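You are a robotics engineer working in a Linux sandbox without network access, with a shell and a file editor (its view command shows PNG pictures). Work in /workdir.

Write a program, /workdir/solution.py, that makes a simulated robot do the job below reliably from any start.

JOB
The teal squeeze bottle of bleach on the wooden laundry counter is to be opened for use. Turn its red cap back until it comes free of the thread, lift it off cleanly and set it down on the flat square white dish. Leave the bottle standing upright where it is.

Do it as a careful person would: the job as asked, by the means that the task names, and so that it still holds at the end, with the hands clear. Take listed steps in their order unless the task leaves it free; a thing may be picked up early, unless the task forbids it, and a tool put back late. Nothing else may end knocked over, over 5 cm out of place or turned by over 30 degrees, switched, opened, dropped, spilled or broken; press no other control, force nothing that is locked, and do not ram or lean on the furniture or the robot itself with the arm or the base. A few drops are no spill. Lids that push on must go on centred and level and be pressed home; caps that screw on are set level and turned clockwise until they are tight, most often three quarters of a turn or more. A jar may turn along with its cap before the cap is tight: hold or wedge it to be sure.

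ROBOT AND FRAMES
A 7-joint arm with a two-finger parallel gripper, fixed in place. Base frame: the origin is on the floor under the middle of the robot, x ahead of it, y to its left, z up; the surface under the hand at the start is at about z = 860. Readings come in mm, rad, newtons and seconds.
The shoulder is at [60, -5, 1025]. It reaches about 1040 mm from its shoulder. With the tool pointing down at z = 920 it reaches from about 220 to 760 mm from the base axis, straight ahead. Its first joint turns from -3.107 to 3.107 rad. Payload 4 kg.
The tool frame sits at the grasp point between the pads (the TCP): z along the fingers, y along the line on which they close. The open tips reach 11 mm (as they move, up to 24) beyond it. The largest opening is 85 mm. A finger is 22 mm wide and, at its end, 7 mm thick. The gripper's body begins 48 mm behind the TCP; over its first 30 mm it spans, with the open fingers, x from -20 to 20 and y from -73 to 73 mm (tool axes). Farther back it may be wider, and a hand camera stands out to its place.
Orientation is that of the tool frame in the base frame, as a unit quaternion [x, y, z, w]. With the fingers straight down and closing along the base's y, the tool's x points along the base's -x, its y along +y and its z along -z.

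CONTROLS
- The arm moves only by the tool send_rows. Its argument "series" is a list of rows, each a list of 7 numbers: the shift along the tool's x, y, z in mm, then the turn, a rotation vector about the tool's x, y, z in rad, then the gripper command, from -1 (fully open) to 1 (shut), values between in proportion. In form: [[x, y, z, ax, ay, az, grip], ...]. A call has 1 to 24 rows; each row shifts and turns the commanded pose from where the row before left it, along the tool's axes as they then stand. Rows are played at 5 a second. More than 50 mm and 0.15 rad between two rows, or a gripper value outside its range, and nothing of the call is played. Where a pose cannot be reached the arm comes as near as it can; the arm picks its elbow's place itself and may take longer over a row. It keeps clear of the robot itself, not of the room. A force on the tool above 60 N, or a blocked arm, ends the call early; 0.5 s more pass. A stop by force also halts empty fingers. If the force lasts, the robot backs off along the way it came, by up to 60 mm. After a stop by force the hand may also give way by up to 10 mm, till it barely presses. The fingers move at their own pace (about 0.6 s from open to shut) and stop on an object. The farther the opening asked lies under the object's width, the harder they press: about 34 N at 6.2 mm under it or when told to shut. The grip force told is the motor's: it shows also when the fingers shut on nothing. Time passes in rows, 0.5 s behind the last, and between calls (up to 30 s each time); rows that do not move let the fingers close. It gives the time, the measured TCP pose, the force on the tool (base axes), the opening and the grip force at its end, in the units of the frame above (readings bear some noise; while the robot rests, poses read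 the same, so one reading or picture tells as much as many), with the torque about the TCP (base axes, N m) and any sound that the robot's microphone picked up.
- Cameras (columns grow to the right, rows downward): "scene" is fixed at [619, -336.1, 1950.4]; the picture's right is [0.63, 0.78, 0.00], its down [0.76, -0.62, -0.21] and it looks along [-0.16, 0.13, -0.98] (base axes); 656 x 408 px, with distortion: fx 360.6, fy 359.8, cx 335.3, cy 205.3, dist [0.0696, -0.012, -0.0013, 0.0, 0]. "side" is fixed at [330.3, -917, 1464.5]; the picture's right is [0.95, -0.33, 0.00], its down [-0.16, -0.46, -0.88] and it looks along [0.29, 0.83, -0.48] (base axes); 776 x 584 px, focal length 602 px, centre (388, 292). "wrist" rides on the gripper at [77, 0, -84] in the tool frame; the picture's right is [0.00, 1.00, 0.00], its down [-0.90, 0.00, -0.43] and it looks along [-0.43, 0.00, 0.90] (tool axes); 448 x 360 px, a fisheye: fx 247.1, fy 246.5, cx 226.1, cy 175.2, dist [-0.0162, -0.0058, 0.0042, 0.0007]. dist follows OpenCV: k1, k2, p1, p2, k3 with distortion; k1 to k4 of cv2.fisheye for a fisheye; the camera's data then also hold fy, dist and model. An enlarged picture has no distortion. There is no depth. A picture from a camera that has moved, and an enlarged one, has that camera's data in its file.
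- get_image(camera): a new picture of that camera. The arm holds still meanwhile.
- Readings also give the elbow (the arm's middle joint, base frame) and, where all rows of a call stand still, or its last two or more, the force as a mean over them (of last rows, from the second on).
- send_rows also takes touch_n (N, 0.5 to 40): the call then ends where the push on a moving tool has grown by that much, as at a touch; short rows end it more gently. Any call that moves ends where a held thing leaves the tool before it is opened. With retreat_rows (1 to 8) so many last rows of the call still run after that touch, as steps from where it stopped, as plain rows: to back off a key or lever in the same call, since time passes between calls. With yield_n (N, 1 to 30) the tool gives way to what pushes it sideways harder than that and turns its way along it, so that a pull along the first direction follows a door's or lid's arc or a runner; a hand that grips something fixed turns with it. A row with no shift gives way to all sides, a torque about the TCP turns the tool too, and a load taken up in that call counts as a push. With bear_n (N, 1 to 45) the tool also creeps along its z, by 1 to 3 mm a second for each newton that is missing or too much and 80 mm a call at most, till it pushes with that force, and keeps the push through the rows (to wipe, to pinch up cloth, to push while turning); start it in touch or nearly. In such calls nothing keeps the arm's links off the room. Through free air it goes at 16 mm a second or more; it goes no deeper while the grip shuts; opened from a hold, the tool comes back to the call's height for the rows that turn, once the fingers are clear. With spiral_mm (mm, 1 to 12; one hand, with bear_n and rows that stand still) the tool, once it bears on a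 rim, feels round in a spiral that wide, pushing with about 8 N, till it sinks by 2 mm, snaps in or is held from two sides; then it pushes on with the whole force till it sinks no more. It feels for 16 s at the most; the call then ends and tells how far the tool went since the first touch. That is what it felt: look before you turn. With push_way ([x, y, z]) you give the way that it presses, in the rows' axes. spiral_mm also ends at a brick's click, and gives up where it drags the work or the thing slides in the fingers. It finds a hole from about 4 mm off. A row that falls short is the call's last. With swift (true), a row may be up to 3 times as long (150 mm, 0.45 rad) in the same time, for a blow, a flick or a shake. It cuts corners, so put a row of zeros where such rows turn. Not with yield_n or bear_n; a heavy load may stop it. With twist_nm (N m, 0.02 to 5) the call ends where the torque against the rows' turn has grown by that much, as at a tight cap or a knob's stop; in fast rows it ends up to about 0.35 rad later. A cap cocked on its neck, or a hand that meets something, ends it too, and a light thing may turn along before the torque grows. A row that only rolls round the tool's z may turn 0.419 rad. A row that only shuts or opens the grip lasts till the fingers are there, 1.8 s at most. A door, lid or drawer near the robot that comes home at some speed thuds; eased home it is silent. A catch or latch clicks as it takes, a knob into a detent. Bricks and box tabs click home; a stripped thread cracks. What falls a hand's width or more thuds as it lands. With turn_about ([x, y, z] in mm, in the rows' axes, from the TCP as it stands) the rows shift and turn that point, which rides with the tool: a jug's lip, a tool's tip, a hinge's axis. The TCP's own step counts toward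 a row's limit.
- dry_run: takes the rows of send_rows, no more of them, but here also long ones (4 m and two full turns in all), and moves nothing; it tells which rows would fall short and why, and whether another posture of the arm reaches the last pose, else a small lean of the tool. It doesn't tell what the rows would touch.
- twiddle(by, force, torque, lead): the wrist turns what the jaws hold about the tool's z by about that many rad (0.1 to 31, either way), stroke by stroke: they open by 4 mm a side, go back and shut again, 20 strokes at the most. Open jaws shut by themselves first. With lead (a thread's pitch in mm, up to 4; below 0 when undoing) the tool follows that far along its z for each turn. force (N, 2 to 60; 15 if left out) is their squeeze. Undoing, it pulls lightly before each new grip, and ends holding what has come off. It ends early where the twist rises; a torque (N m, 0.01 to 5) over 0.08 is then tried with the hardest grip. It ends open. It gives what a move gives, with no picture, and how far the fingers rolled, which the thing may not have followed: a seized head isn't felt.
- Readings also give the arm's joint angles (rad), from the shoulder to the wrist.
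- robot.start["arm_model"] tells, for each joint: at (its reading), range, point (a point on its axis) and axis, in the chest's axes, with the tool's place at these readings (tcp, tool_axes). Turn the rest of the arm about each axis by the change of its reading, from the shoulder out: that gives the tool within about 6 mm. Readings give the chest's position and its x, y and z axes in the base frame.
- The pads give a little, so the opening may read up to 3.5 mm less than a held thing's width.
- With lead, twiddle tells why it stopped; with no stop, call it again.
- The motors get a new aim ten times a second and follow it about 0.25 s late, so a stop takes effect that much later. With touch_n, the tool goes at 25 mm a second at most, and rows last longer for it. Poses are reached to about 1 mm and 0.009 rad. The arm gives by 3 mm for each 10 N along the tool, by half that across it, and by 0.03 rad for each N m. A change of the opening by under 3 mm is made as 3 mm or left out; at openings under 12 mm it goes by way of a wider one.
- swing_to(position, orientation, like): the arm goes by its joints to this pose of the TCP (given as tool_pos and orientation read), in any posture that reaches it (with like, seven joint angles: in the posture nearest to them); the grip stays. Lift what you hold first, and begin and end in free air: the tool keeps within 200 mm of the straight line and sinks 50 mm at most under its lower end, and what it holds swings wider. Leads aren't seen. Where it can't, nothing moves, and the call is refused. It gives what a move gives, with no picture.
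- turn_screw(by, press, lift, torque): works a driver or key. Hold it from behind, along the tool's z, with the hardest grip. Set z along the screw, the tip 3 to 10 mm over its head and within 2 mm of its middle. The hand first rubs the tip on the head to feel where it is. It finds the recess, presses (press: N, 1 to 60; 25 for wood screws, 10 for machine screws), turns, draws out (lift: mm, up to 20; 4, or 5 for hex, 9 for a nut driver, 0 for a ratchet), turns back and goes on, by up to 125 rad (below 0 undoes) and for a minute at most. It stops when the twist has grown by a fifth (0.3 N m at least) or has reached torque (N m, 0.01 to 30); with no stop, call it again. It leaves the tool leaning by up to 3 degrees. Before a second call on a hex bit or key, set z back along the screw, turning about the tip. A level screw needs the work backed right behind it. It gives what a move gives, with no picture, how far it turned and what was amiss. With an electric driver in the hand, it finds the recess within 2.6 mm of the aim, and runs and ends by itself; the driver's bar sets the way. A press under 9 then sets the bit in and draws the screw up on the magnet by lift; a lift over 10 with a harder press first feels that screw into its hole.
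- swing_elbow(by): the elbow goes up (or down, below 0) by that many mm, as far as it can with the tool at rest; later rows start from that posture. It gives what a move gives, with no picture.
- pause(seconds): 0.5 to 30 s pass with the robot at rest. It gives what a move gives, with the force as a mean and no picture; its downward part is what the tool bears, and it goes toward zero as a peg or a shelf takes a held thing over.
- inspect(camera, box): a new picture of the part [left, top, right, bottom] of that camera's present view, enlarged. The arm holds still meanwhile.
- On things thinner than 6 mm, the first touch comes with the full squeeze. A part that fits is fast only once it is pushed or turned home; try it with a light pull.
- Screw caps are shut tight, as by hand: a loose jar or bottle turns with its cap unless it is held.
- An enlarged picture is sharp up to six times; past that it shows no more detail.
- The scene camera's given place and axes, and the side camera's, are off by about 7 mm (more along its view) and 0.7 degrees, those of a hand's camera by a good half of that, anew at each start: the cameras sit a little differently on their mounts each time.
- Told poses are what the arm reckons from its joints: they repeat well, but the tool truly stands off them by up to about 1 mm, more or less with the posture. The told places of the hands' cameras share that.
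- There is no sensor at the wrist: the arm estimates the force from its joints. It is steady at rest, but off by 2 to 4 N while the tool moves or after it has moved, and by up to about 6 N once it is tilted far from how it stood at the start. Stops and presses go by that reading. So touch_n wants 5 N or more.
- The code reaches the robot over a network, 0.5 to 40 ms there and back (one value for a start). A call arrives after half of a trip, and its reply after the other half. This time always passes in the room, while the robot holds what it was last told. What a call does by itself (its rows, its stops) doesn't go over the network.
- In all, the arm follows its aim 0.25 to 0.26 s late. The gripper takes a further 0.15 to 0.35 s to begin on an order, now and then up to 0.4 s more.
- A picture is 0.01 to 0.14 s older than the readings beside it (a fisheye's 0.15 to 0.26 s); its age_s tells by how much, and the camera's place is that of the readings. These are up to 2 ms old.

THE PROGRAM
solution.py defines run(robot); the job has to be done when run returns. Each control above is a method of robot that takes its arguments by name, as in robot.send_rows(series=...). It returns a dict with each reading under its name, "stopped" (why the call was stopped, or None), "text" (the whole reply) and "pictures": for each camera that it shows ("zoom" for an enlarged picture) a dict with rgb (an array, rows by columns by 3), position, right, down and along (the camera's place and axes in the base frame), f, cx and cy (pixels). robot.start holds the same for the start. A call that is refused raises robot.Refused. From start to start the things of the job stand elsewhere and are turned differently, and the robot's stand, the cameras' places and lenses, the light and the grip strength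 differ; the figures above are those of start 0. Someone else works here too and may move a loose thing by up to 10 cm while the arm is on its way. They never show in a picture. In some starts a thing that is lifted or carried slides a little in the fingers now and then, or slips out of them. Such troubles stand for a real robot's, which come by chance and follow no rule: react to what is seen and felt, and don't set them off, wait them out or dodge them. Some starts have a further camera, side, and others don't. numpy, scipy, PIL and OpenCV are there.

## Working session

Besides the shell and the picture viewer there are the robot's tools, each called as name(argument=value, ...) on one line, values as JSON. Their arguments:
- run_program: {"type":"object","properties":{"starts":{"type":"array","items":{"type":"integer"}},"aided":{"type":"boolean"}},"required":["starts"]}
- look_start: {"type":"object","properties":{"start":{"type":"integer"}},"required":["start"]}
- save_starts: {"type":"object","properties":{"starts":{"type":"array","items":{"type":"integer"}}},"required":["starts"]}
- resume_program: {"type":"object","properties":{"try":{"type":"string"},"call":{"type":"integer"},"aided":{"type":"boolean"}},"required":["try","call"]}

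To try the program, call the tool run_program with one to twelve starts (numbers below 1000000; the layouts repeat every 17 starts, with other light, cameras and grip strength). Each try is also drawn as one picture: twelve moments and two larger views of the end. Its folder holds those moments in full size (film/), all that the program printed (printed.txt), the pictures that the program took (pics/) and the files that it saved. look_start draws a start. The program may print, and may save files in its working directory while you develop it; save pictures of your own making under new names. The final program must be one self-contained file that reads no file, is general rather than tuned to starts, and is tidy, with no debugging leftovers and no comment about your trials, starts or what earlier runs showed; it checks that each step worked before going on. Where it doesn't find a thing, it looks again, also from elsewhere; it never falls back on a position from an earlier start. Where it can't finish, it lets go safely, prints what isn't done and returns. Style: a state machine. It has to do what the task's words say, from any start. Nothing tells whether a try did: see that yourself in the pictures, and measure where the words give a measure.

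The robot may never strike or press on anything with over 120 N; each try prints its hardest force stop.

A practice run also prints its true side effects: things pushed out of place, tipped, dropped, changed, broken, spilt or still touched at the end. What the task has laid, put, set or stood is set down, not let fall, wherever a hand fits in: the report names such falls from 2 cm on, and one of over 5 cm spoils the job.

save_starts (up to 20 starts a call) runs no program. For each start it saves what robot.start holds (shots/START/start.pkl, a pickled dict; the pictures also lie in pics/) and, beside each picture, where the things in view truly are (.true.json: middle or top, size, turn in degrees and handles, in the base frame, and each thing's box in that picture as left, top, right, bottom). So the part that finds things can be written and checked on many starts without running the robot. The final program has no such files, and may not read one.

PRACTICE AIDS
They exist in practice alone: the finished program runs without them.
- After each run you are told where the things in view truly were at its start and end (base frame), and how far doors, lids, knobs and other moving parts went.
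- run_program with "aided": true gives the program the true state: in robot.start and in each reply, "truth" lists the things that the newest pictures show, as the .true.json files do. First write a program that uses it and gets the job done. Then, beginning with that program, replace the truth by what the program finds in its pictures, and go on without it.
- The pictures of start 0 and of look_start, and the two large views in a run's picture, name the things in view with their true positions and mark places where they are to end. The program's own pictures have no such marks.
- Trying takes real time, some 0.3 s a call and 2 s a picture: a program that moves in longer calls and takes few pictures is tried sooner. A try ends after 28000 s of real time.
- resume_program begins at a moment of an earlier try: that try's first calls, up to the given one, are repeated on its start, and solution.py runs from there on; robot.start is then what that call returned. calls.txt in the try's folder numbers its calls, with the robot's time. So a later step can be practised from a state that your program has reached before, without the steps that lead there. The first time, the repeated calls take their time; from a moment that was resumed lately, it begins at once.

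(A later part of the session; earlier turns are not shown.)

View /workdir/pics/m_scene_0.png

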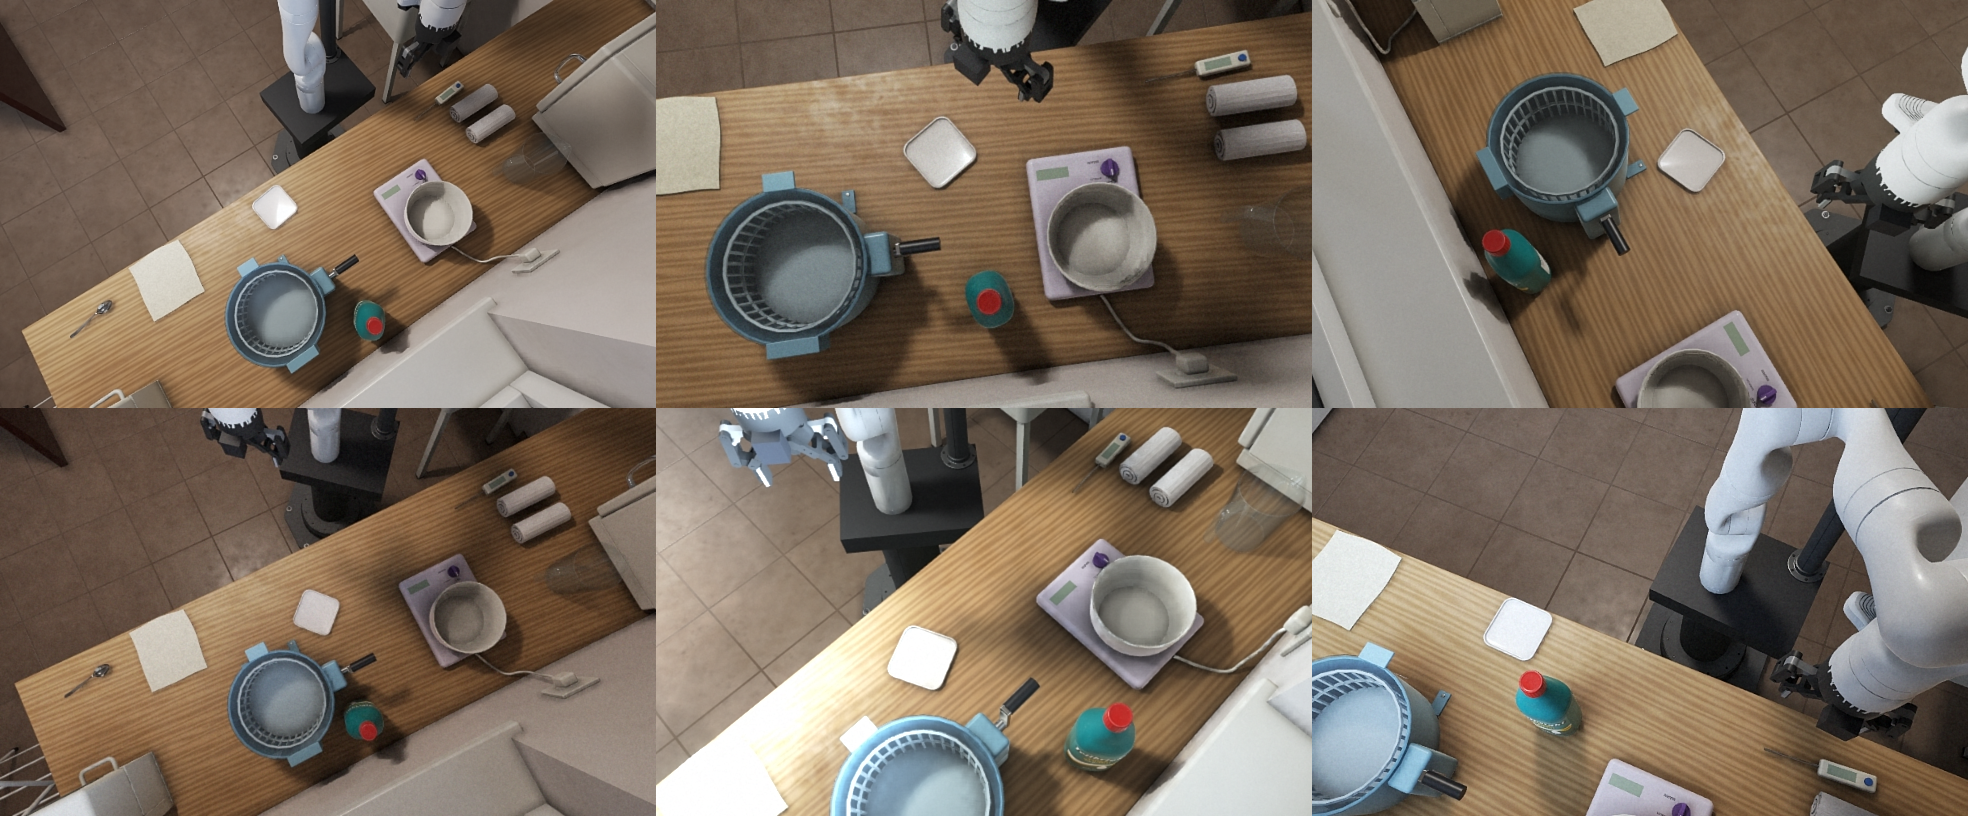

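View /workdir/pics/m_scene_1.png

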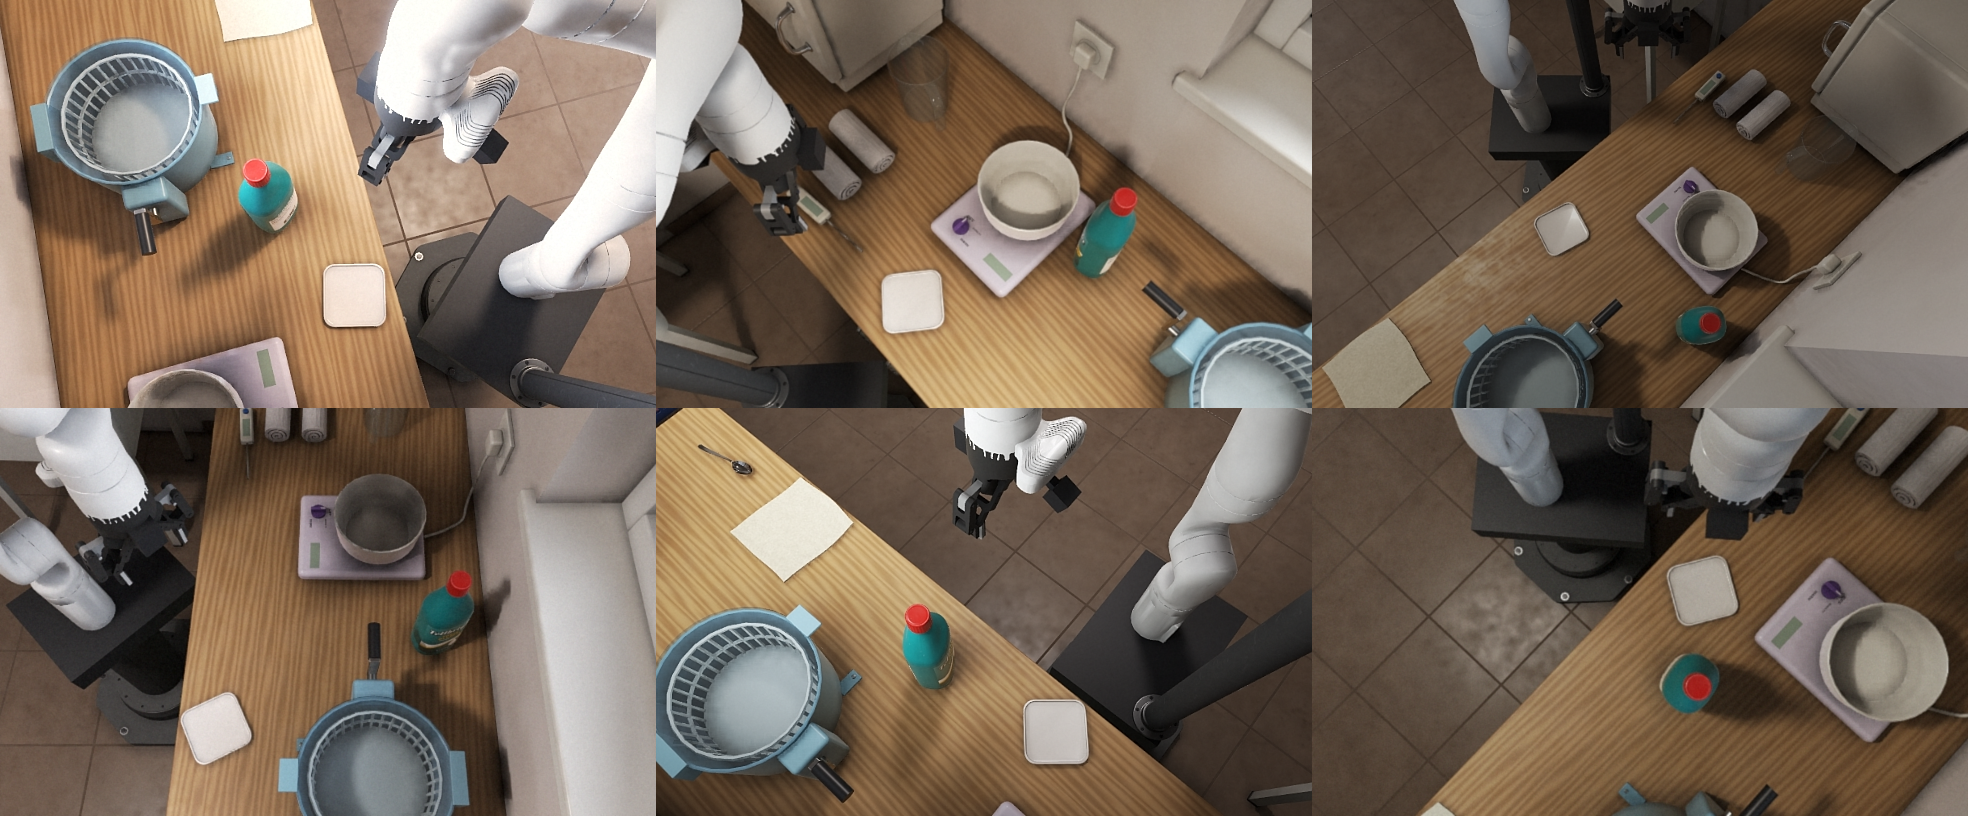

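View /workdir/pics/m_scene_2.png

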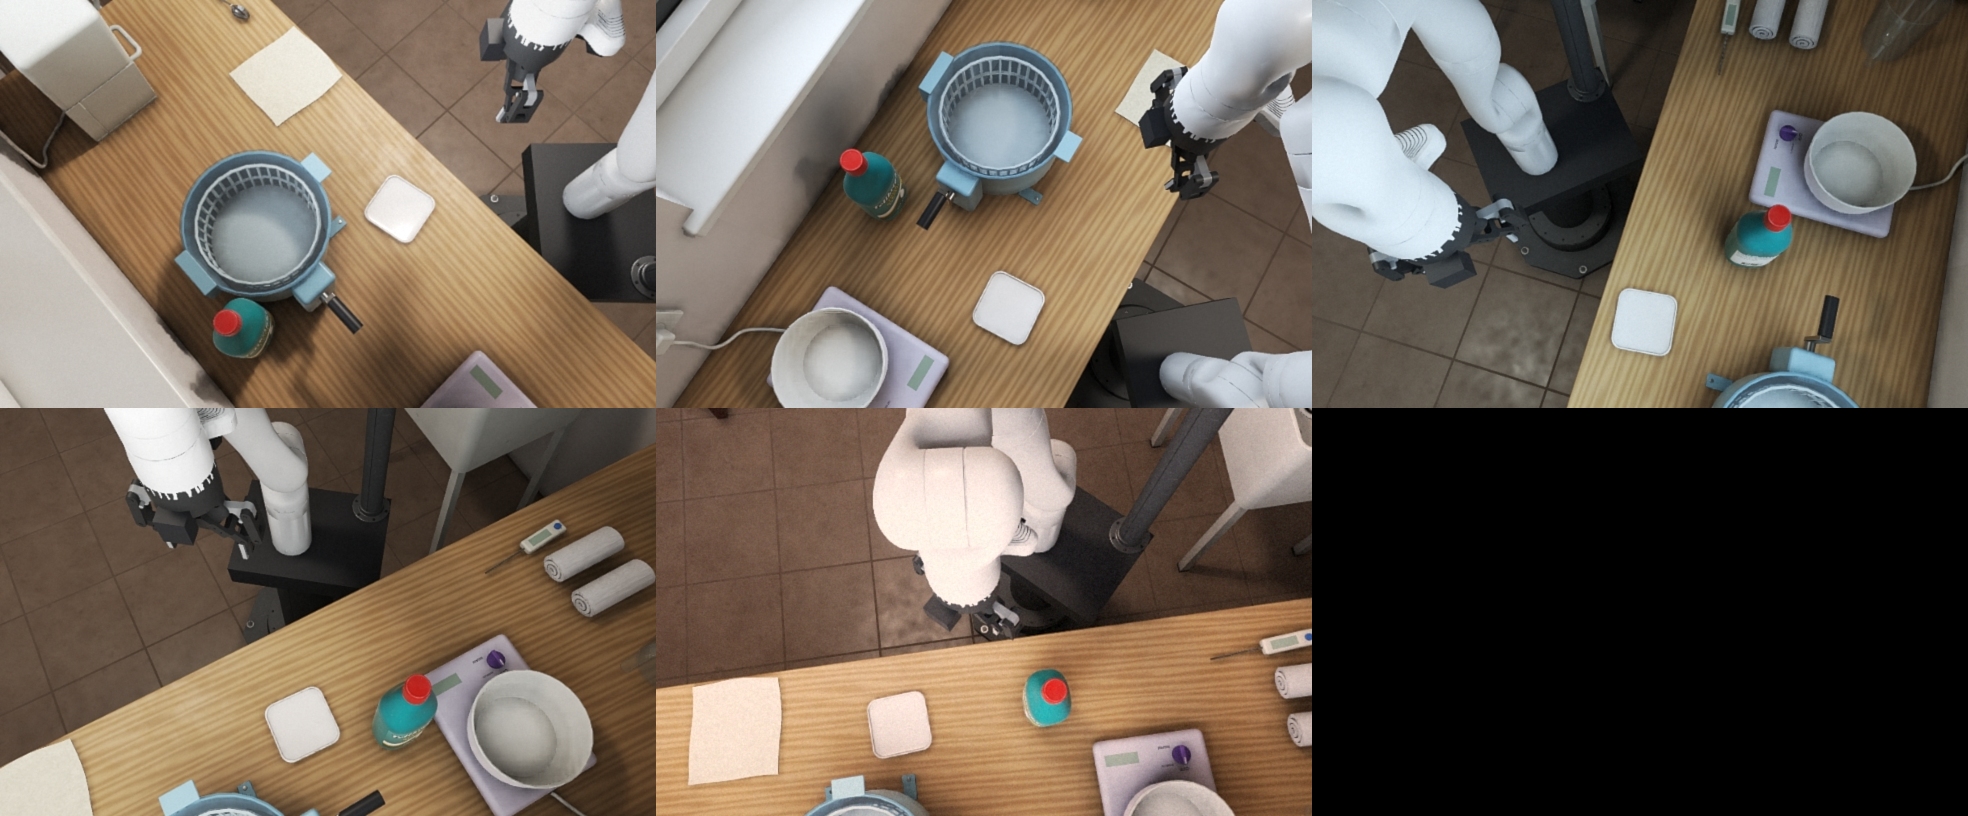

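View /workdir/pics/m_side_0.png

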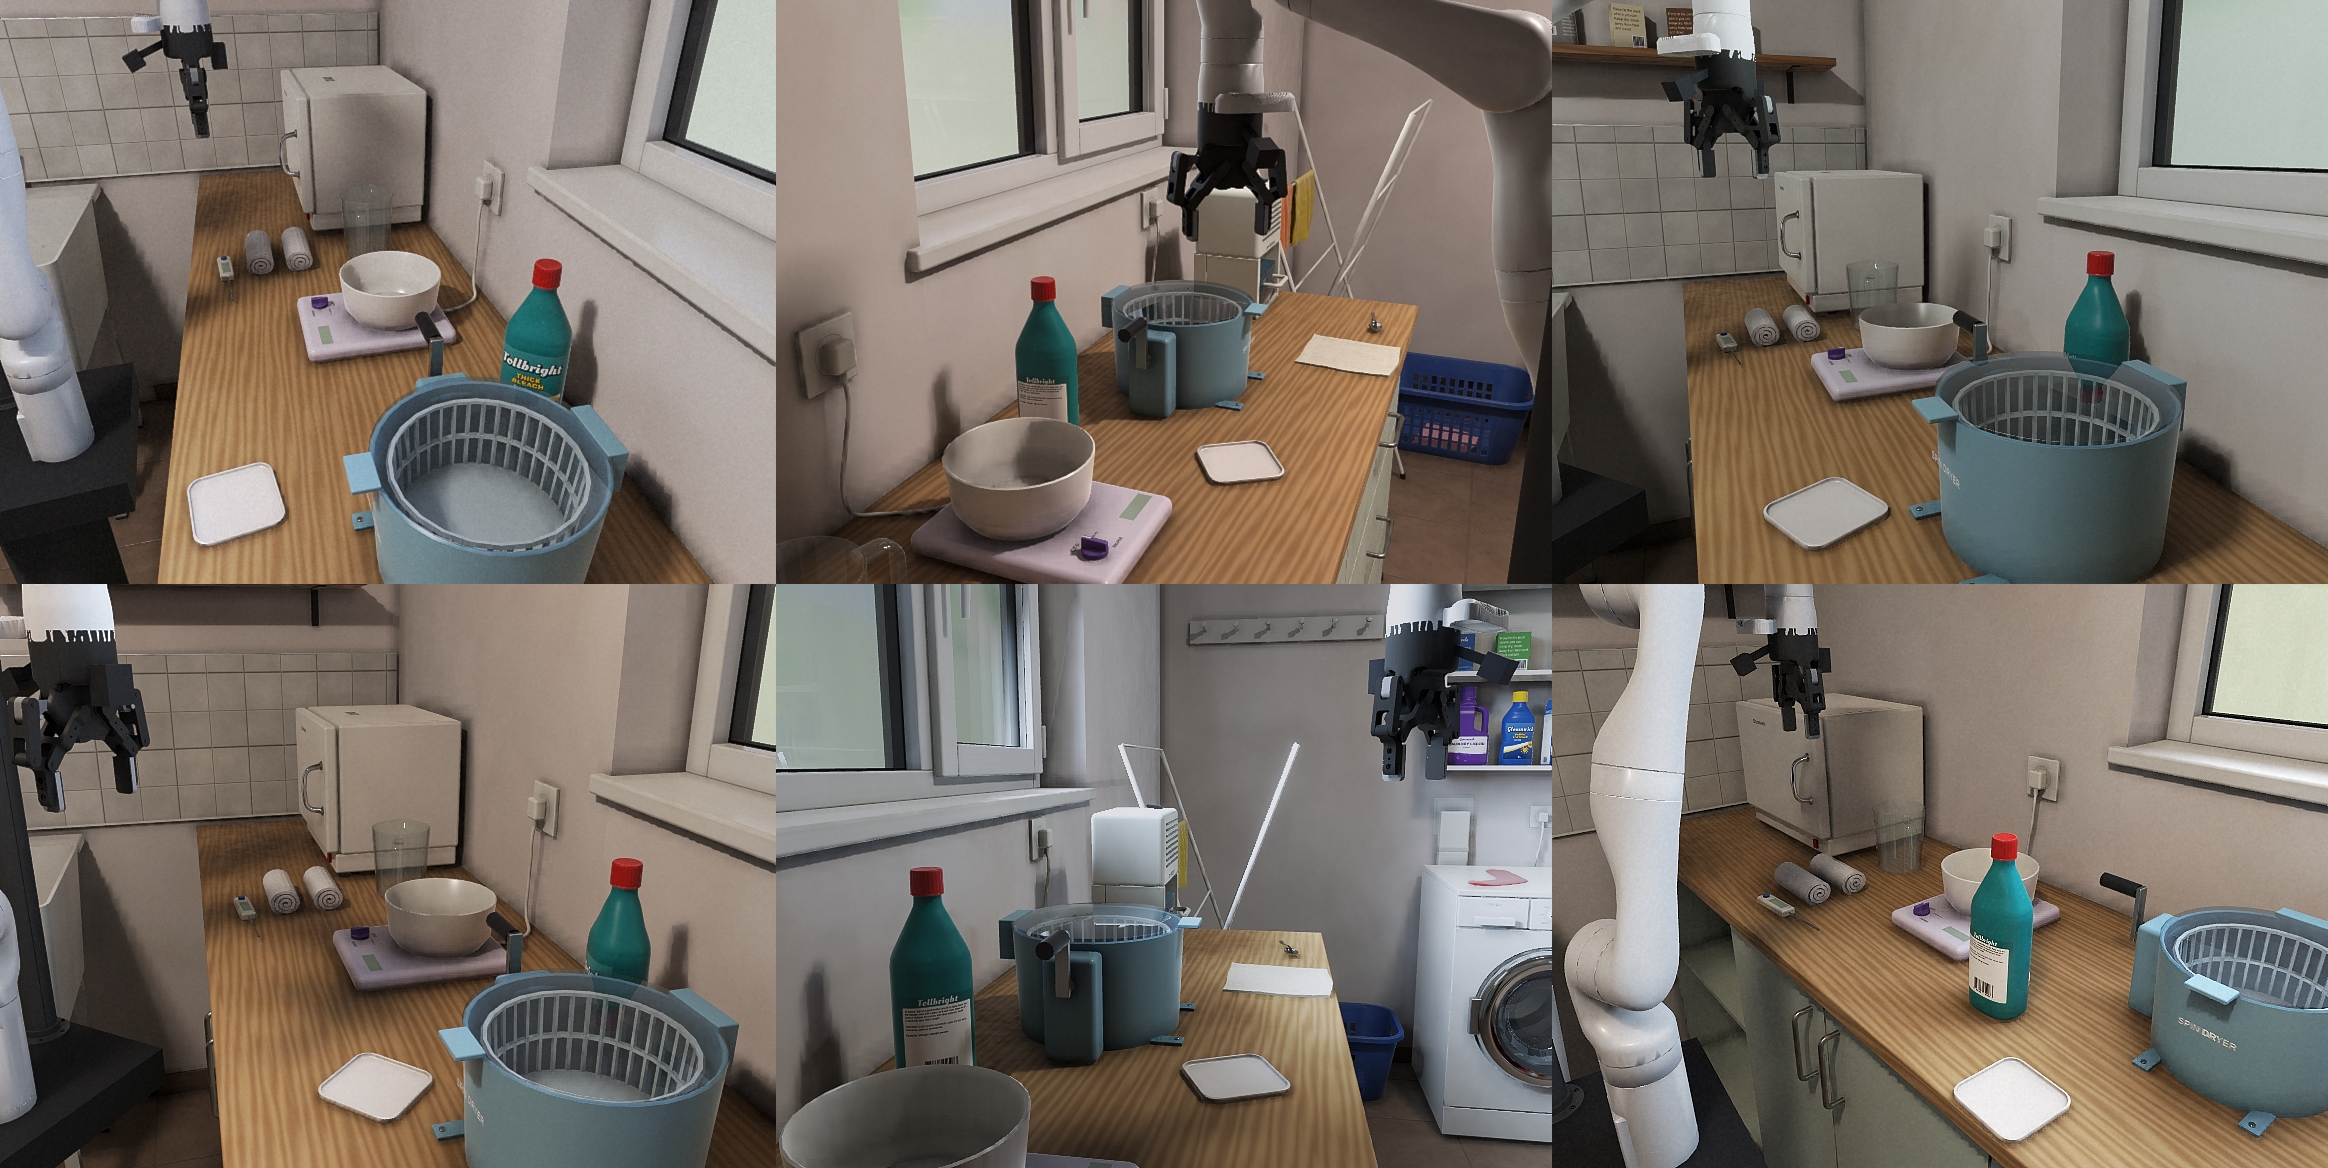

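```bash
mkdir -p /workdir/dev; cd /workdir; cat > dev/common.py <<'EOF'
import pickle,json,numpy as np,cv2
from PIL import Image
def load(s):
    d=pickle.load(open(f'/workdir/shots/{s}/start.pkl','rb'))
    T={}
    for c in d['pictures']:
        for t in json.load(open(f'/workdir/shots/{s}/pics/000_{c}.true.json'))['things']: T[t['name']]=t
    return d,T
def axes(p): return np.array([p['right'],p['down'],p['along']],float)
def project(p,X):
    c=(np.atleast_2d(X)-np.array(p['position']))@axes(p).T
    fx=p['f'];fy=p.get('fy',fx);m=p.get('model')
    if m=='fisheye':
        r=np.hypot(c[:,0],c[:,1])+1e-9;th=np.arctan2(r,c[:,2]);k=p['dist']
        td=th*(1+k[0]*th**2+k[1]*th**4+k[2]*th**6+k[3]*th**8);x=c[:,0]*td/r;y=c[:,1]*td/r
    else:
        x=c[:,0]/c[:,2];y=c[:,1]/c[:,2]
        if m=='radial':
            k1,k2,p1,p2,k3=p['dist'];r2=x*x+y*y;g=1+k1*r2+k2*r2**2+k3*r2**3
            x,y=x*g+2*p1*x*y+p2*(r2+2*x*x),y*g+p1*(r2+2*y*y)+2*p2*x*y
    return np.c_[fx*x+p['cx'],fy*y+p['cy']]
def rays(p,uv):
    uv=np.atleast_2d(np.array(uv,float));fx=p['f'];fy=p.get('fy',fx);m=p.get('model')
    x=(uv[:,0]-p['cx'])/fx;y=(uv[:,1]-p['cy'])/fy
    if m=='fisheye':
        td=np.hypot(x,y)+1e-9;th=td.copy();k=p['dist']
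        for _ in range(10): th=td/(1+k[0]*th**2+k[1]*th**4+k[2]*th**6+k[3]*th**8)
        d=np.c_[x/td*np.sin(th),y/td*np.sin(th),np.cos(th)]
    else:
        if m=='radial':
            k1,k2,p1,p2,k3=p['dist'];x0,y0=x,y
            for _ in range(10):
                r2=x*x+y*y;g=1+k1*r2+k2*r2**2+k3*r2**3
                x,y=(x0-2*p1*x*y-p2*(r2+2*x*x))/g,(y0-p1*(r2+2*y*y)-2*p2*x*y)/g
        d=np.c_[x,y,np.ones_like(x)]
    d=d@axes(p);return d/np.linalg.norm(d,axis=1)[:,None]
def onz(p,uv,z):
    d=rays(p,uv);o=np.array(p['position']);return o+d*((z-o[2])/d[:,2])[:,None]
def tri(os_,ds):
    A=sum(np.eye(3)-np.outer(d,d) for d in ds);b=sum((np.eye(3)-np.outer(d,d))@o for o,d in zip(os_,ds));return np.linalg.solve(A,b)
EOF
cat > dev/a1.py <<'EOF'
from common import *
crops=[]
for s in range(17):
    d,T=load(s)
    b=T['thick bleach bottle']['centre']
    p=d['pictures']['side']
    uv=project(p,[b[0],b[1],1110])[0]
    im=Image.fromarray(p['rgb']).crop((int(uv[0])-40,int(uv[1])-40,int(uv[0])+40,int(uv[1])+40)).resize((320,320),Image.BICUBIC)
    crops.append(im)
    print(s,[(n,t['centre'],t.get('axis'),t.get('pivot')) for n,t in T.items() if n in('lid','spin dryer crank','hand spa dial','spin dryer lid','hand spa')], np.round(d['pictures']['scene']['position']), d['pictures']['scene']['f'])
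M=Image.new('RGB',(320*6,320*3))
for i,c in enumerate(crops): M.paste(c,((i%6)*320,(i//6)*320))
M.save('/workdir/pics/caps.png')
EOF
cd dev; python3 a1.py
```

```text
0 [('hand spa dial', [528.0, 65.0, 897.0], [0.0, 0.0, -1.0], [528.0, 65.0, 890.0])] [ 619. -336. 1950.] 360.6
1 [('lid', [626.0, 413.0, 1112.0], None, None), ('spin dryer crank', [640.0, 267.0, 1013.0], [0.72, -0.69, 0.0], [661.0, 247.0, 965.0]), ('hand spa dial', [306.0, 440.0, 897.0], [0.0, 0.0, -1.0], [306.0, 440.0, 890.0]), ('hand spa', [407.0, 473.0, 915.0], None, None)] [ 593.  386. 1883.] 544.5
2 [('spin dryer crank', [300.0, -627.0, 1013.0], [-0.67, -0.74, 0.0], [280.0, -648.0, 965.0]), ('hand spa dial', [463.0, -288.0, 897.0], [0.0, 0.0, -1.0], [463.0, -288.0, 890.0])] [ 485. -506. 1897.] 544.5
3 [] [ 707.  180. 1925.] 377.0
4 [] [ 892.  150. 1846.] 544.5
5 [('hand spa dial', [572.0, 141.0, 897.0], [0.0, 0.0, -1.0], [572.0, 141.0, 890.0]), ('lid', [524.0, -137.0, 1112.0], None, None)] [ 613.   98. 1907.] 544.5
6 [('lid', [521.0, 177.0, 1112.0], None, None), ('spin dryer crank', [639.0, 325.0, 1013.0], [0.75, -0.66, 0.0], [660.0, 305.0, 965.0])] [ 306.  294. 1853.] 544.5
7 [('hand spa dial', [326.0, 432.0, 897.0], [0.0, 0.0, -1.0], [326.0, 432.0, 890.0])] [ 368.   37. 1854.] 544.5
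8 [('hand spa dial', [329.0, 430.0, 897.0], [0.0, 0.0, -1.0], [329.0, 430.0, 890.0])] [ 692.  313. 1913.] 436.9
9 [('spin dryer crank', [624.0, 300.0, 1013.0], [0.7, -0.71, 0.0], [644.0, 280.0, 965.0])] [ 788.   50. 1894.] 544.5
10 [('lid', [318.0, 382.0, 1112.0], None, None), ('spin dryer crank', [293.0, 619.0, 1013.0], [1.0, -0.03, 0.0], [322.0, 618.0, 965.0])] [  72.  526. 1836.] 544.5
11 [('lid', [428.0, 304.0, 1112.0], None, None), ('hand spa dial', [257.0, 544.0, 897.0], [0.0, 0.0, -1.0], [257.0, 544.0, 890.0])] [ 398.  235. 1842.] 544.5
12 [('spin dryer crank', [594.0, 268.0, 1013.0], [0.69, -0.73, 0.0], [614.0, 247.0, 965.0]), ('spin dryer lid', [728.0, 121.0, 1014.0], [-0.69, 0.73, 0.0], [825.0, 213.0, 1020.0])] [ 594.  346. 1887.] 544.5
13 [('spin dryer lid', [328.0, -523.0, 1014.0], [0.67, 0.74, 0.0], [427.0, -613.0, 1020.0]), ('spin dryer crank', [464.0, -378.0, 1013.0], [-0.67, -0.74, 0.0], [445.0, -399.0, 965.0]), ('lid', [570.0, -445.0, 1112.0], None, None)] [ 402. -176. 1896.] 544.5
14 [('lid', [460.0, 302.0, 1112.0], None, None)] [ 551.   64. 1854.] 523.8
15 [('lid', [484.0, 282.0, 1112.0], None, None), ('spin dryer crank', [647.0, 222.0, 1013.0], [0.62, -0.79, 0.0], [665.0, 199.0, 965.0])] [ 682.  205. 1813.] 521.7
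16 [('lid', [381.0, 222.0, 1112.0], None, None), ('spin dryer crank', [637.0, 287.0, 1013.0], [0.7, -0.72, 0.0], [657.0, 266.0, 965.0])] [ 491.  196. 1906.] 544.5
```

View /workdir/pics/caps.png

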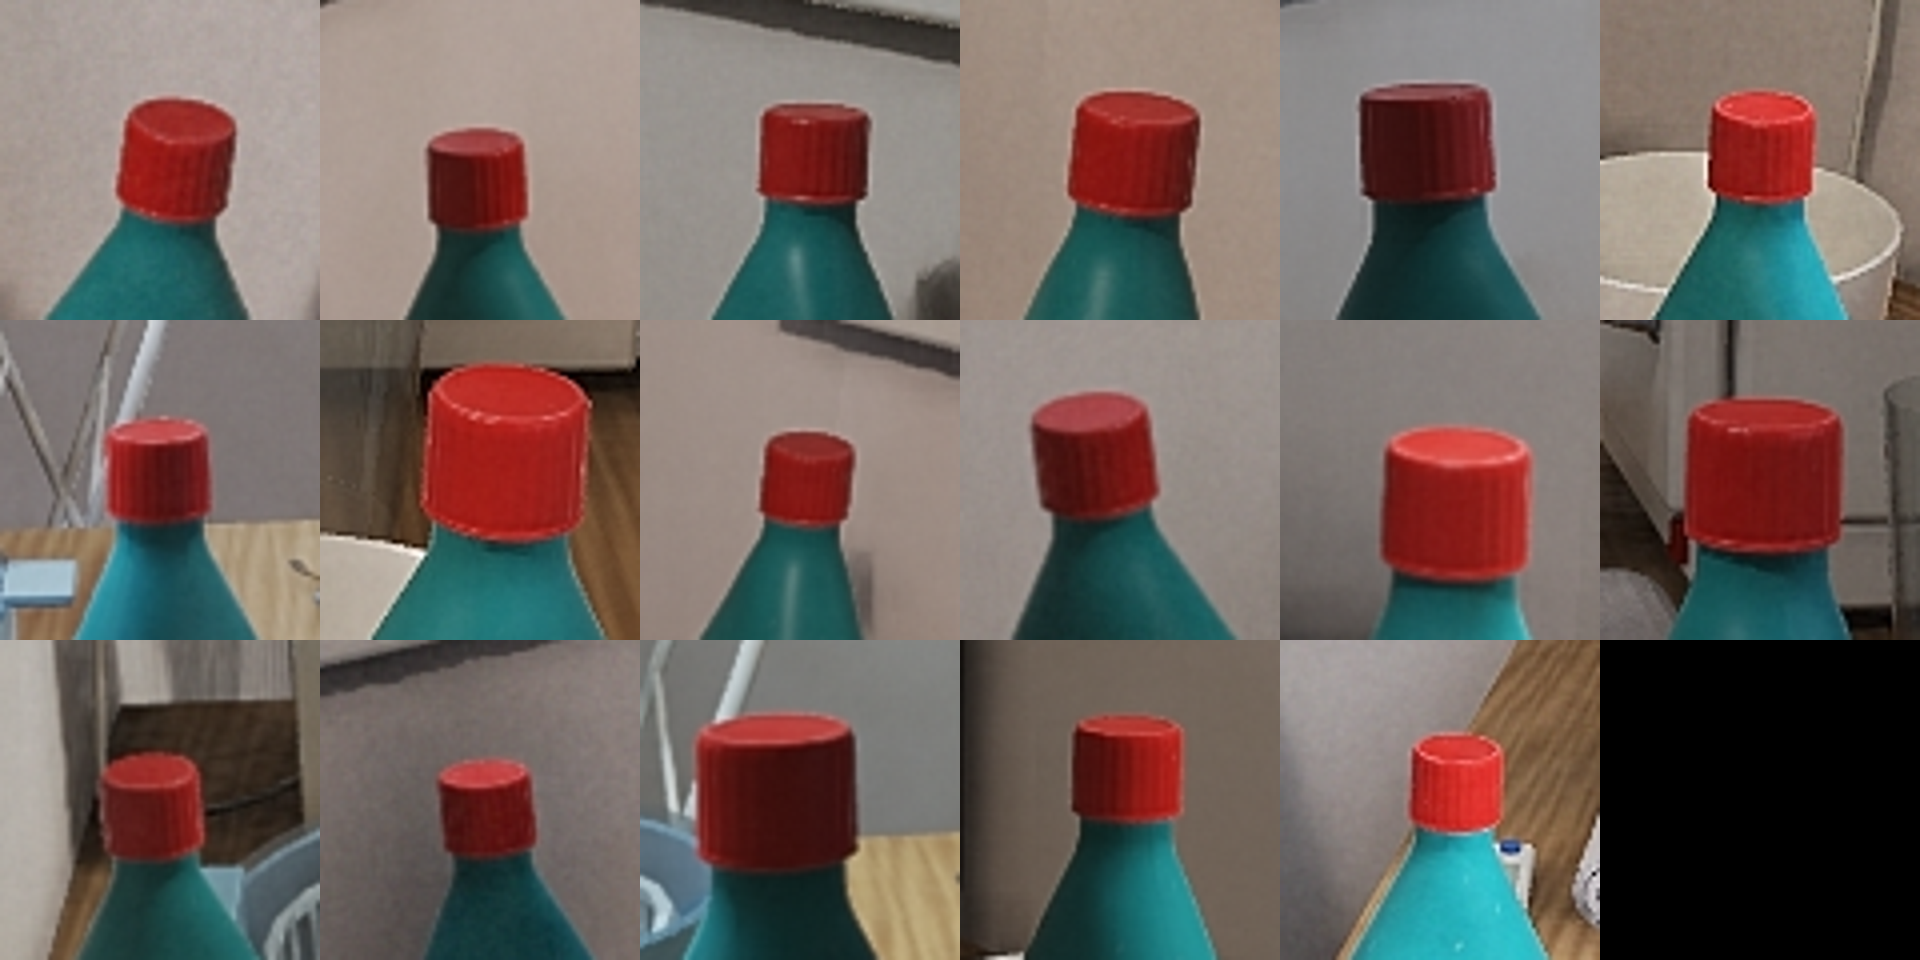

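```bash
cd /workdir/dev; python3 -c "
from common import *
d,T=load(5)
print(T['lid']);print(T['thick bleach bottle'])
d,T=load(13)
for k in T: print(T[k])
d,T=load(1)
print(T['hand spa'])
"
```

```text
{'name': 'lid', 'centre': [524.0, -137.0, 1112.0], 'size': [36.0, 36.0, 28.0], 'yaw': 99.0, 'tilt': 0, 'foot_top_z': [1098.0, 1126.0], 'box': [439, 249, 466, 277]}
{'name': 'thick bleach bottle', 'centre': [524.0, -137.0, 991.0], 'size': [88.0, 70.0, 263.0], 'yaw': 99.0, 'tilt': 0, 'foot_top_z': [860.0, 1123.0], 'box': [417, 275, 481, 436]}
{'name': 'thick bleach bottle', 'centre': [570.0, -445.0, 991.0], 'size': [88.0, 70.0, 263.0], 'yaw': -126.0, 'tilt': 0, 'foot_top_z': [860.0, 1123.0], 'box': [229, 253, 291, 396]}
{'name': 'tablet dish', 'centre': [378.0, -195.0, 864.0], 'size': [110.0, 110.0, 8.0], 'yaw': 52.0, 'tilt': 0, 'foot_top_z': [860.0, 868.0], 'box': [322, 448, 428, 526]}
{'name': 'spin dryer lid', 'centre': [328.0, -523.0, 1014.0], 'handles': [[224.0, -429.0, 1015.0]], 'moves': 'turns', 'axis': [0.67, 0.74, 0.0], 'pivot': [427.0, -613.0, 1020.0], 'now': -0.0, 'shut_open': [0.0, 95.0], 'box': [331, 255, 485, 314]}
{'name': 'spin dryer crank', 'centre': [464.0, -378.0, 1013.0], 'handles': [[477.0, -364.0, 1032.0]], 'moves': 'turns', 'axis': [-0.67, -0.74, 0.0], 'pivot': [445.0, -399.0, 965.0], 'now': 0.0, 'shut_open': [0.0, 360.0], 'box': [289, 298, 342, 351]}
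{'name': 'spin dryer basket', 'centre': [331.0, -526.0, 932.0], 'moves': 'turns', 'axis': [0.0, 0.0, 1.0], 'pivot': [331.0, -526.0, 910.0], 'now': 0.0, 'shut_open': [0.0, 360.0], 'box': [343, 267, 466, 313]}
{'name': 'lid', 'centre': [570.0, -445.0, 1112.0], 'size': [36.0, 36.0, 28.0], 'yaw': -126.0, 'tilt': 0, 'foot_top_z': [1098.0, 1126.0], 'box': [238, 231, 263, 256]}
{'name': 'hand spa', 'centre': [407.0, 473.0, 915.0], 'size': [200.0, 265.0, 110.0], 'yaw': -44.0, 'tilt': 0, 'foot_top_z': [860.0, 970.0], 'box': [135, 417, 396, 584]}
```

```bash
cd /workdir; cat > dev/base.py <<'EOF'
import numpy as np
from scipy.spatial.transform import Rotation as Rot
np.set_printoptions(precision=2,suppress=True,linewidth=200)
def rz(a): return Rot.from_rotvec([0,0,a]).as_matrix()
def grip_for(w): return float(np.clip(1-2*w/85.0,-1,1))
class Arm:
    def __init__(s,robot):
        s.r=robot; s.g=-1.0; s.T={}; s.take(robot.start); s.sync()
    def take(s,o,tag=''):
        s.o=o; s.p=np.array(o['tool_pos'],float); s.R=Rot.from_quat(o['orientation']).as_matrix()
        for t in (o.get('truth') or []):
            if isinstance(t,dict): s.T[t['name']]=t
        return o
    def sync(s): s.cp=s.p.copy(); s.cR=s.R.copy()
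    def log(s,tag):
        o=s.o
        print(f"{tag:14s} t={o['t']:.1f} p={s.p} yaw={np.degrees(np.arctan2(s.R[1,1],s.R[0,1])):.1f} F={np.array(o['ft_force'])} M={np.array(o['moment'])} w={o['width']} ff={o['finger_force']} stop={o['stopped']} keys={[k for k in o if 'sound' in k or 'heard' in k]}")
    def rows(s,poses,step=40,ang=0.12):
        rows=[];p,R=s.p.copy(),s.R.copy()
        for P,Q,g in poses:
            rv=Rot.from_matrix(R.T@Q).as_rotvec()
            n=max(1,int(np.ceil(np.linalg.norm(P-p)/step)),int(np.ceil(np.linalg.norm(rv)/ang)))
            d=(P-p)/n
            for i in range(n):
                rows.append([*map(float,R.T@d),*map(float,rv/n),g]); R=R@Rot.from_rotvec(rv/n).as_matrix()
            p=np.array(P,float)
        return rows
    def send(s,rows,**kw):
        for i in range(0,len(rows),24):
            s.take(s.r.send_rows(series=rows[i:i+24],**kw))
            if s.o['stopped']: break
        s.g=rows[-1][6]
        return s.o
    def go(s,P,Q=None,g=None,step=40,ang=0.12,**kw):
        return s.send(s.rows([(np.array(P,float),s.R if Q is None else Q,s.g if g is None else g)],step,ang),**kw)
    def grip(s,g): return s.send([[0,0,0,0,0,0,g]])
    def look(s,c):
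        o=s.r.get_image(camera=c); s.take(o); return o['pictures'][c]
    def truth(s):
        s.look('side')
        for n in('thick bleach bottle','lid'):
            t=s.T.get(n)
            if t: print('      ',n,t['centre'],t['yaw'],t['tilt'],t['foot_top_z'])
DOWN=np.diag([-1.,1,-1])
EOF
cat > dev/e1.py <<'EOF'
def run(robot):
    a=Arm(robot)
    print(type(robot.start['truth']), robot.start['truth'])
    b=np.array(a.T['thick bleach bottle']['centre'])
    Q=rz(-1.0)@DOWN
    a.go([b[0],b[1],1200],Q); a.log('above'); print(a.o['text']); print(a.o['pictures'].keys())
    a.look('wrist')
    a.go([b[0],b[1],1200],Q); a.log('above')
    a.go([b[0],b[1],1118],Q,step=20); a.log('down')
    a.look('wrist')
    a.grip(1); a.log('grip'); print(a.o['text'])
    a.look('wrist')
    a.truth()
    for i in range(10):
        a.send([[0,0,0,0,0,-0.05,1]]*2); a.log('turn'); 
        if i%3==0: a.truth()
    print(a.o['text'])
    a.truth()
    a.grip(-1); a.log('open'); a.truth()
    a.go([b[0],b[1],1200]); a.truth()
EOF
cat dev/base.py dev/e1.py > solution.py
```

```text
(no output)
```

run_program(starts=[5], aided=true)

```text
start 5: the program crashed; ended at 3 s after 2 calls; force stops 0; side effects: none; picture: runs/002_start5/film.png
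truly, at the start (base frame, mm): thick bleach bottle middle [524.0, -137.0, 991.0], turned 99.0 degrees; tablet dish middle [410.0, -297.0, 864.0], turned 93.0 degrees; hand spa dial middle [572.0, 141.0, 897.0], turned to 0.0 degrees (shut 0.0, open 120.0); bath thermometer middle [387.0, 327.0, 868.0], turned -81.0 degrees; rolled face cloth middle [451.0, 412.0, 886.0]; thermometer button middle [373.0, 410.0, 878.0], slid to -0.0 (shut 0.0, open 3.0); lid middle [524.0, -137.0, 1112.0], turned 99.0 degrees; rolled face cloth middle [536.0, 419.0, 886.0]
truly, at the end (base frame, mm): thick bleach bottle middle [524.0, -137.0, 991.0], turned 99.0 degrees; tablet dish middle [410.0, -297.0, 864.0], turned 93.0 degrees; lid middle [524.0, -137.0, 1112.0], turned 99.0 degrees; spin dryer crank middle [705.0, -211.0, 1013.0], turned to 0.0 degrees (shut 0.0, open 360.0); spin dryer lid middle [716.0, -410.0, 1014.0], turned to -0.0 degrees (shut 0.0, open 95.0); hand spa dial middle [572.0, 141.0, 897.0], turned to 0.0 degrees (shut 0.0, open 120.0); hand spa middle [668.0, 98.0, 915.0], turned -86.0 degrees; spin dryer basket middle [720.0, -410.0, 932.0], turned to 0.0 degrees (shut 0.0, open 360.0)
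truly, parts that move: hand spa dial turns from 0 (shut) to 120 (open) degrees: 0 at the start, 0 to 0 on the way, 0 at the end; thermometer button slides from 0 (shut) to 3 (open) mm: -0 at the start, -0 to -0 on the way, -0 at the end; spin dryer crank turns from 0 (shut) to 360 (open) degrees: 0 at the start, 0 to 0 on the way, 0 at the end; spin dryer lid turns from 0 (shut) to 95 (open) degrees: -0 at the start, -0 to -0 on the way, -0 at the end; spin dryer basket turns from 0 (shut) to 360 (open) degrees: 0 at the start, 0 to 0 on the way, 0 at the end
 70.0, 263.0], 'yaw': 99.0, 'tilt': 0, 'foot_top_z': [860.0, 1123.0]}, {'name': 'tablet dish', 'centre': [410.0, -297.0, 864.0], 'size': [110.0, 110.0, 8.0], 'yaw': 93.0, 'tilt': 0, 'foot_top_z': [860.0, 868.0]}, {'name': 'hand spa dial', 'centre': [572.0, 141.0, 897.0], 'handles': [[572.0, 141.0, 903.0]], 'moves': 'turns', 'axis': [0.0, 0.0, -1.0], 'pivot': [572.0, 141.0, 890.0], 'now': 0.0, 'shut_open': [0.0, 120.0]}, {'name': 'bath thermometer', 'centre': [387.0, 327.0, 868.0], 'size': [200.0, 30.0, 16.0], 'yaw': -81.0, 'tilt': 0, 'foot_top_z': [860.0, 876.0]}, {'name': 'rolled face cloth', 'centre': [451.0, 412.0, 886.0], 'corners': [[421.0, 479.0, 887.0], [432.0, 341.0, 886.0], [481.0, 344.0, 884.0], [471.0, 486.0, 890.0]], 'top_z': 911.0}, {'name': 'thermometer button', 'centre': [373.0, 410.0, 878.0], 'handles': [[373.0, 410.0, 881.0]], 'moves': 'slides', 'axis': [0.0, 0.0, -1.0], 'now': -0.0, 'shut_open': [0.0, 3.0]}, {'name': 'lid', 'centre': [524.0, -137.0, 1112.0], 'size': [36.0, 36.0, 28.0], 'yaw': 99.0, 'tilt': 0, 'foot_top_z': [1098.0, 1126.0]}, {'name': 'rolled face cloth', 'centre': [536.0, 419.0, 886.0], 'corners': [[506.0, 486.0, 887.0], [516.0, 348.0, 886.0], [566.0, 350.0, 884.0], [556.0, 493.0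, 890.0]], 'top_z': 911.0}]
above          t=2.7 p=[ 522.7 -137.2 1199.8] yaw=32.6 F=[-0.6  2.   1.3] M=[-0.41 -0.19 -0.14] w=85.1 ff=0.0 stop=None keys=[]
t: 2.7
tool_pos: [522.7, -137.2, 1199.8]
orientation: [0.48, 0.877, -0.002, 0.0]
ft_force: [-0.6, 2.0, 1.3]
moment: [-0.41, -0.19, -0.14]
width: 85.1
finger_force: 0.0
joint angles: [-0.187, 0.463, 0.225, 0.763, -0.103, 1.927, 2.494]
elbow: [243.9, -41.0, 1401.0]
joints allow a turn about the tool's z of: [5.76, -0.698]
chest position: [0.2, -0.0, 1024.7]
chest axes: [[1.0, -0.0001, 0.0], [0.0001, 1.0, 0.0], [0.0, 0.0, 1.0]]
dict_keys([])
Traceback (most recent call last):
  File "solution.py", line 51, in run
    a.look('wrist')
    ~~~~~~^^^^^^^^^
  File "solution.py", line 38, in look
    o=s.r.get_image(camera=c); s.take(o); return o['pictures'][c]
                               ~~~~~~^^^
  File "solution.py", line 10, in take
    s.o=o; s.p=np.array(o['tool_pos'],float); s.R=Rot.from_quat(o['orientation']).as_matrix()
                        ~^^^^^^^^^^^^
KeyError: 'tool_pos'
```

```bash
cd /workdir; python3 - <<'EOF'
s=open('dev/base.py').read()
s=s.replace("""        s.o=o; s.p=np.array(o['tool_pos'],float); s.R=Rot.from_quat(o['orientation']).as_matrix()
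""","""        if 'tool_pos' in o:
            s.o=o; s.p=np.array(o['tool_pos'],float); s.R=Rot.from_quat(o['orientation']).as_matrix()
""")
open('dev/base.py','w').write(s)
s=open('dev/e1.py').read()
s=s.replace("    print(type(robot.start['truth']), robot.start['truth'])\n","    o=robot.get_image(camera='wrist'); print(o.keys(), o['text'])\n")
open('dev/e1.py','w').write(s)
EOF
cat dev/base.py dev/e1.py > solution.py
```

```text
(no output)
```

run_program(starts=[5], aided=true)

```text
start 5: the program ran to its end; ended at 19 s after 28 calls; force stops 0; side effects: bleach was pushed out of place; picture: runs/003_start5/film.png
truly, at the start (base frame, mm): thick bleach bottle middle [524.0, -137.0, 991.0], turned 99.0 degrees; tablet dish middle [410.0, -297.0, 864.0], turned 93.0 degrees; hand spa dial middle [572.0, 141.0, 897.0], turned to 0.0 degrees (shut 0.0, open 120.0); bath thermometer middle [387.0, 327.0, 868.0], turned -81.0 degrees; rolled face cloth middle [451.0, 412.0, 886.0]; thermometer button middle [373.0, 410.0, 878.0], slid to -0.0 (shut 0.0, open 3.0); lid middle [524.0, -137.0, 1112.0], turned 99.0 degrees; rolled face cloth middle [536.0, 419.0, 886.0]
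truly, at the end (base frame, mm): thick bleach bottle middle [524.0, -137.0, 991.0], turned 156.0 degrees; tablet dish middle [410.0, -297.0, 864.0], turned 93.0 degrees; lid middle [524.0, -137.0, 1112.0], turned 156.0 degrees; spin dryer crank middle [705.0, -211.0, 1013.0], turned to 0.0 degrees (shut 0.0, open 360.0); spin dryer lid middle [716.0, -410.0, 1014.0], turned to -0.0 degrees (shut 0.0, open 95.0); hand spa dial middle [572.0, 141.0, 897.0], turned to 0.0 degrees (shut 0.0, open 120.0); hand spa middle [668.0, 98.0, 915.0], turned -86.0 degrees; spin dryer basket middle [720.0, -410.0, 932.0], turned to 0.0 degrees (shut 0.0, open 360.0)
truly, parts that move: hand spa dial turns from 0 (shut) to 120 (open) degrees: 0 at the start, 0 to 0 on the way, 0 at the end; thermometer button slides from 0 (shut) to 3 (open) mm: -0 at the start, -0 to -0 on the way, -0 at the end; spin dryer crank turns from 0 (shut) to 360 (open) degrees: 0 at the start, 0 to 0 on the way, 0 at the end; spin dryer lid turns from 0 (shut) to 95 (open) degrees: -0 at the start, -0 to -0 on the way, -0 at the end; spin dryer basket turns from 0 (shut) to 360 (open) degrees: 0 at the start, 0 to 0 on the way, 0 at the end
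 523.5 -137.2 1117. ] yaw=43.9 F=[-0.9 -0.1  1.4] M=[ 0.04 -0.34 -0.21] w=35.0 ff=29.5 stop=None keys=[]
turn           t=9.8 p=[ 523.7 -137.2 1117. ] yaw=49.5 F=[ 0.4  2.  -0.6] M=[-0.35 -0.15 -0.25] w=35.0 ff=30.3 stop=None keys=[]
turn           t=10.8 p=[ 523.6 -137.9 1116.8] yaw=55.6 F=[-1.1 -0.9 -0.8] M=[ 0.1  -0.39 -0.16] w=35.0 ff=30.0 stop=None keys=[]
       thick bleach bottle [524.0, -138.0, 991.0] 122.0 0 [860.0, 1123.0]
       lid [524.0, -138.0, 1113.0] 122.0 0 [1098.0, 1127.0]
turn           t=11.7 p=[ 523.8 -137.6 1116.8] yaw=61.0 F=[-1.  -2.   0.6] M=[ 0.46 -0.4  -0.14] w=35.0 ff=29.9 stop=None keys=[]
turn           t=12.6 p=[ 524.  -137.  1116.9] yaw=66.7 F=[-0.6 -0.1  0.3] M=[ 0.09 -0.25 -0.07] w=35.0 ff=29.6 stop=None keys=[]
turn           t=13.6 p=[ 523.9 -137.  1116.9] yaw=72.5 F=[-0.5  1.   0.2] M=[-0.02 -0.28 -0.05] w=35.0 ff=29.8 stop=None keys=[]
       thick bleach bottle [524.0, -137.0, 991.0] 139.0 0 [860.0, 1123.0]
       lid [524.0, -137.0, 1112.0] 139.0 0 [1098.0, 1127.0]
turn           t=14.5 p=[ 523.7 -136.7 1116.9] yaw=78.1 F=[-0.1  0.7 -0.2] M=[-0.04 -0.27  0.03] w=35.0 ff=29.6 stop=None keys=[]
turn           t=15.4 p=[ 523.8 -136.7 1116.8] yaw=83.8 F=[0.2 0.3 0.3] M=[ 0.02 -0.2   0.1 ] w=35.0 ff=30.3 stop=None keys=[]
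turn           t=16.3 p=[ 523.9 -137.1 1116.8] yaw=89.7 F=[-1.7  0.9  1.5] M=[-0.08 -0.21  0.02] w=35.0 ff=30.2 stop=None keys=[]
       thick bleach bottle [524.0, -137.0, 992.0] 156.0 0 [860.0, 1123.0]
       lid [524.0, -137.0, 1113.0] 156.0 0 [1098.0, 1127.0]
t: 16.3
tool_pos: [523.9, -137.1, 1116.8]
orientation: [0.003, 1.0, 0.001, -0.002]
ft_force: [-1.7, 0.9, 1.5]
moment: [-0.08, -0.21, 0.02]
width: 35.0
finger_force: 30.2
joint angles: [-0.787, 0.588, -1.028, 1.073, 0.497, 1.719, 3.058]
elbow: [215.9, -168.0, 1377.9]
joints allow a turn about the tool's z of: [6.283, -0.349]
chest position: [0.2, -0.0, 1024.7]
chest axes: [[1.0, 0.0, 0.0], [0.0, 1.0, 0.0], [0.0, 0.0, 1.0]]
       thick bleach bottle [524.0, -137.0, 992.0] 156.0 0 [860.0, 1123.0]
       lid [524.0, -137.0, 1113.0] 156.0 0 [1098.0, 1127.0]
open           t=17.9 p=[ 524.  -137.1 1116.9] yaw=89.8 F=[-0.8  0.6  1.5] M=[-0.09 -0.23  0.01] w=84.7 ff=0.1 stop=None keys=[]
       thick bleach bottle [524.0, -137.0, 991.0] 156.0 0 [860.0, 1123.0]
       lid [524.0, -137.0, 1112.0] 156.0 0 [1098.0, 1126.0]
       thick bleach bottle [524.0, -137.0, 991.0] 156.0 0 [860.0, 1123.0]
       lid [524.0, -137.0, 1112.0] 156.0 0 [1098.0, 1126.0]
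```

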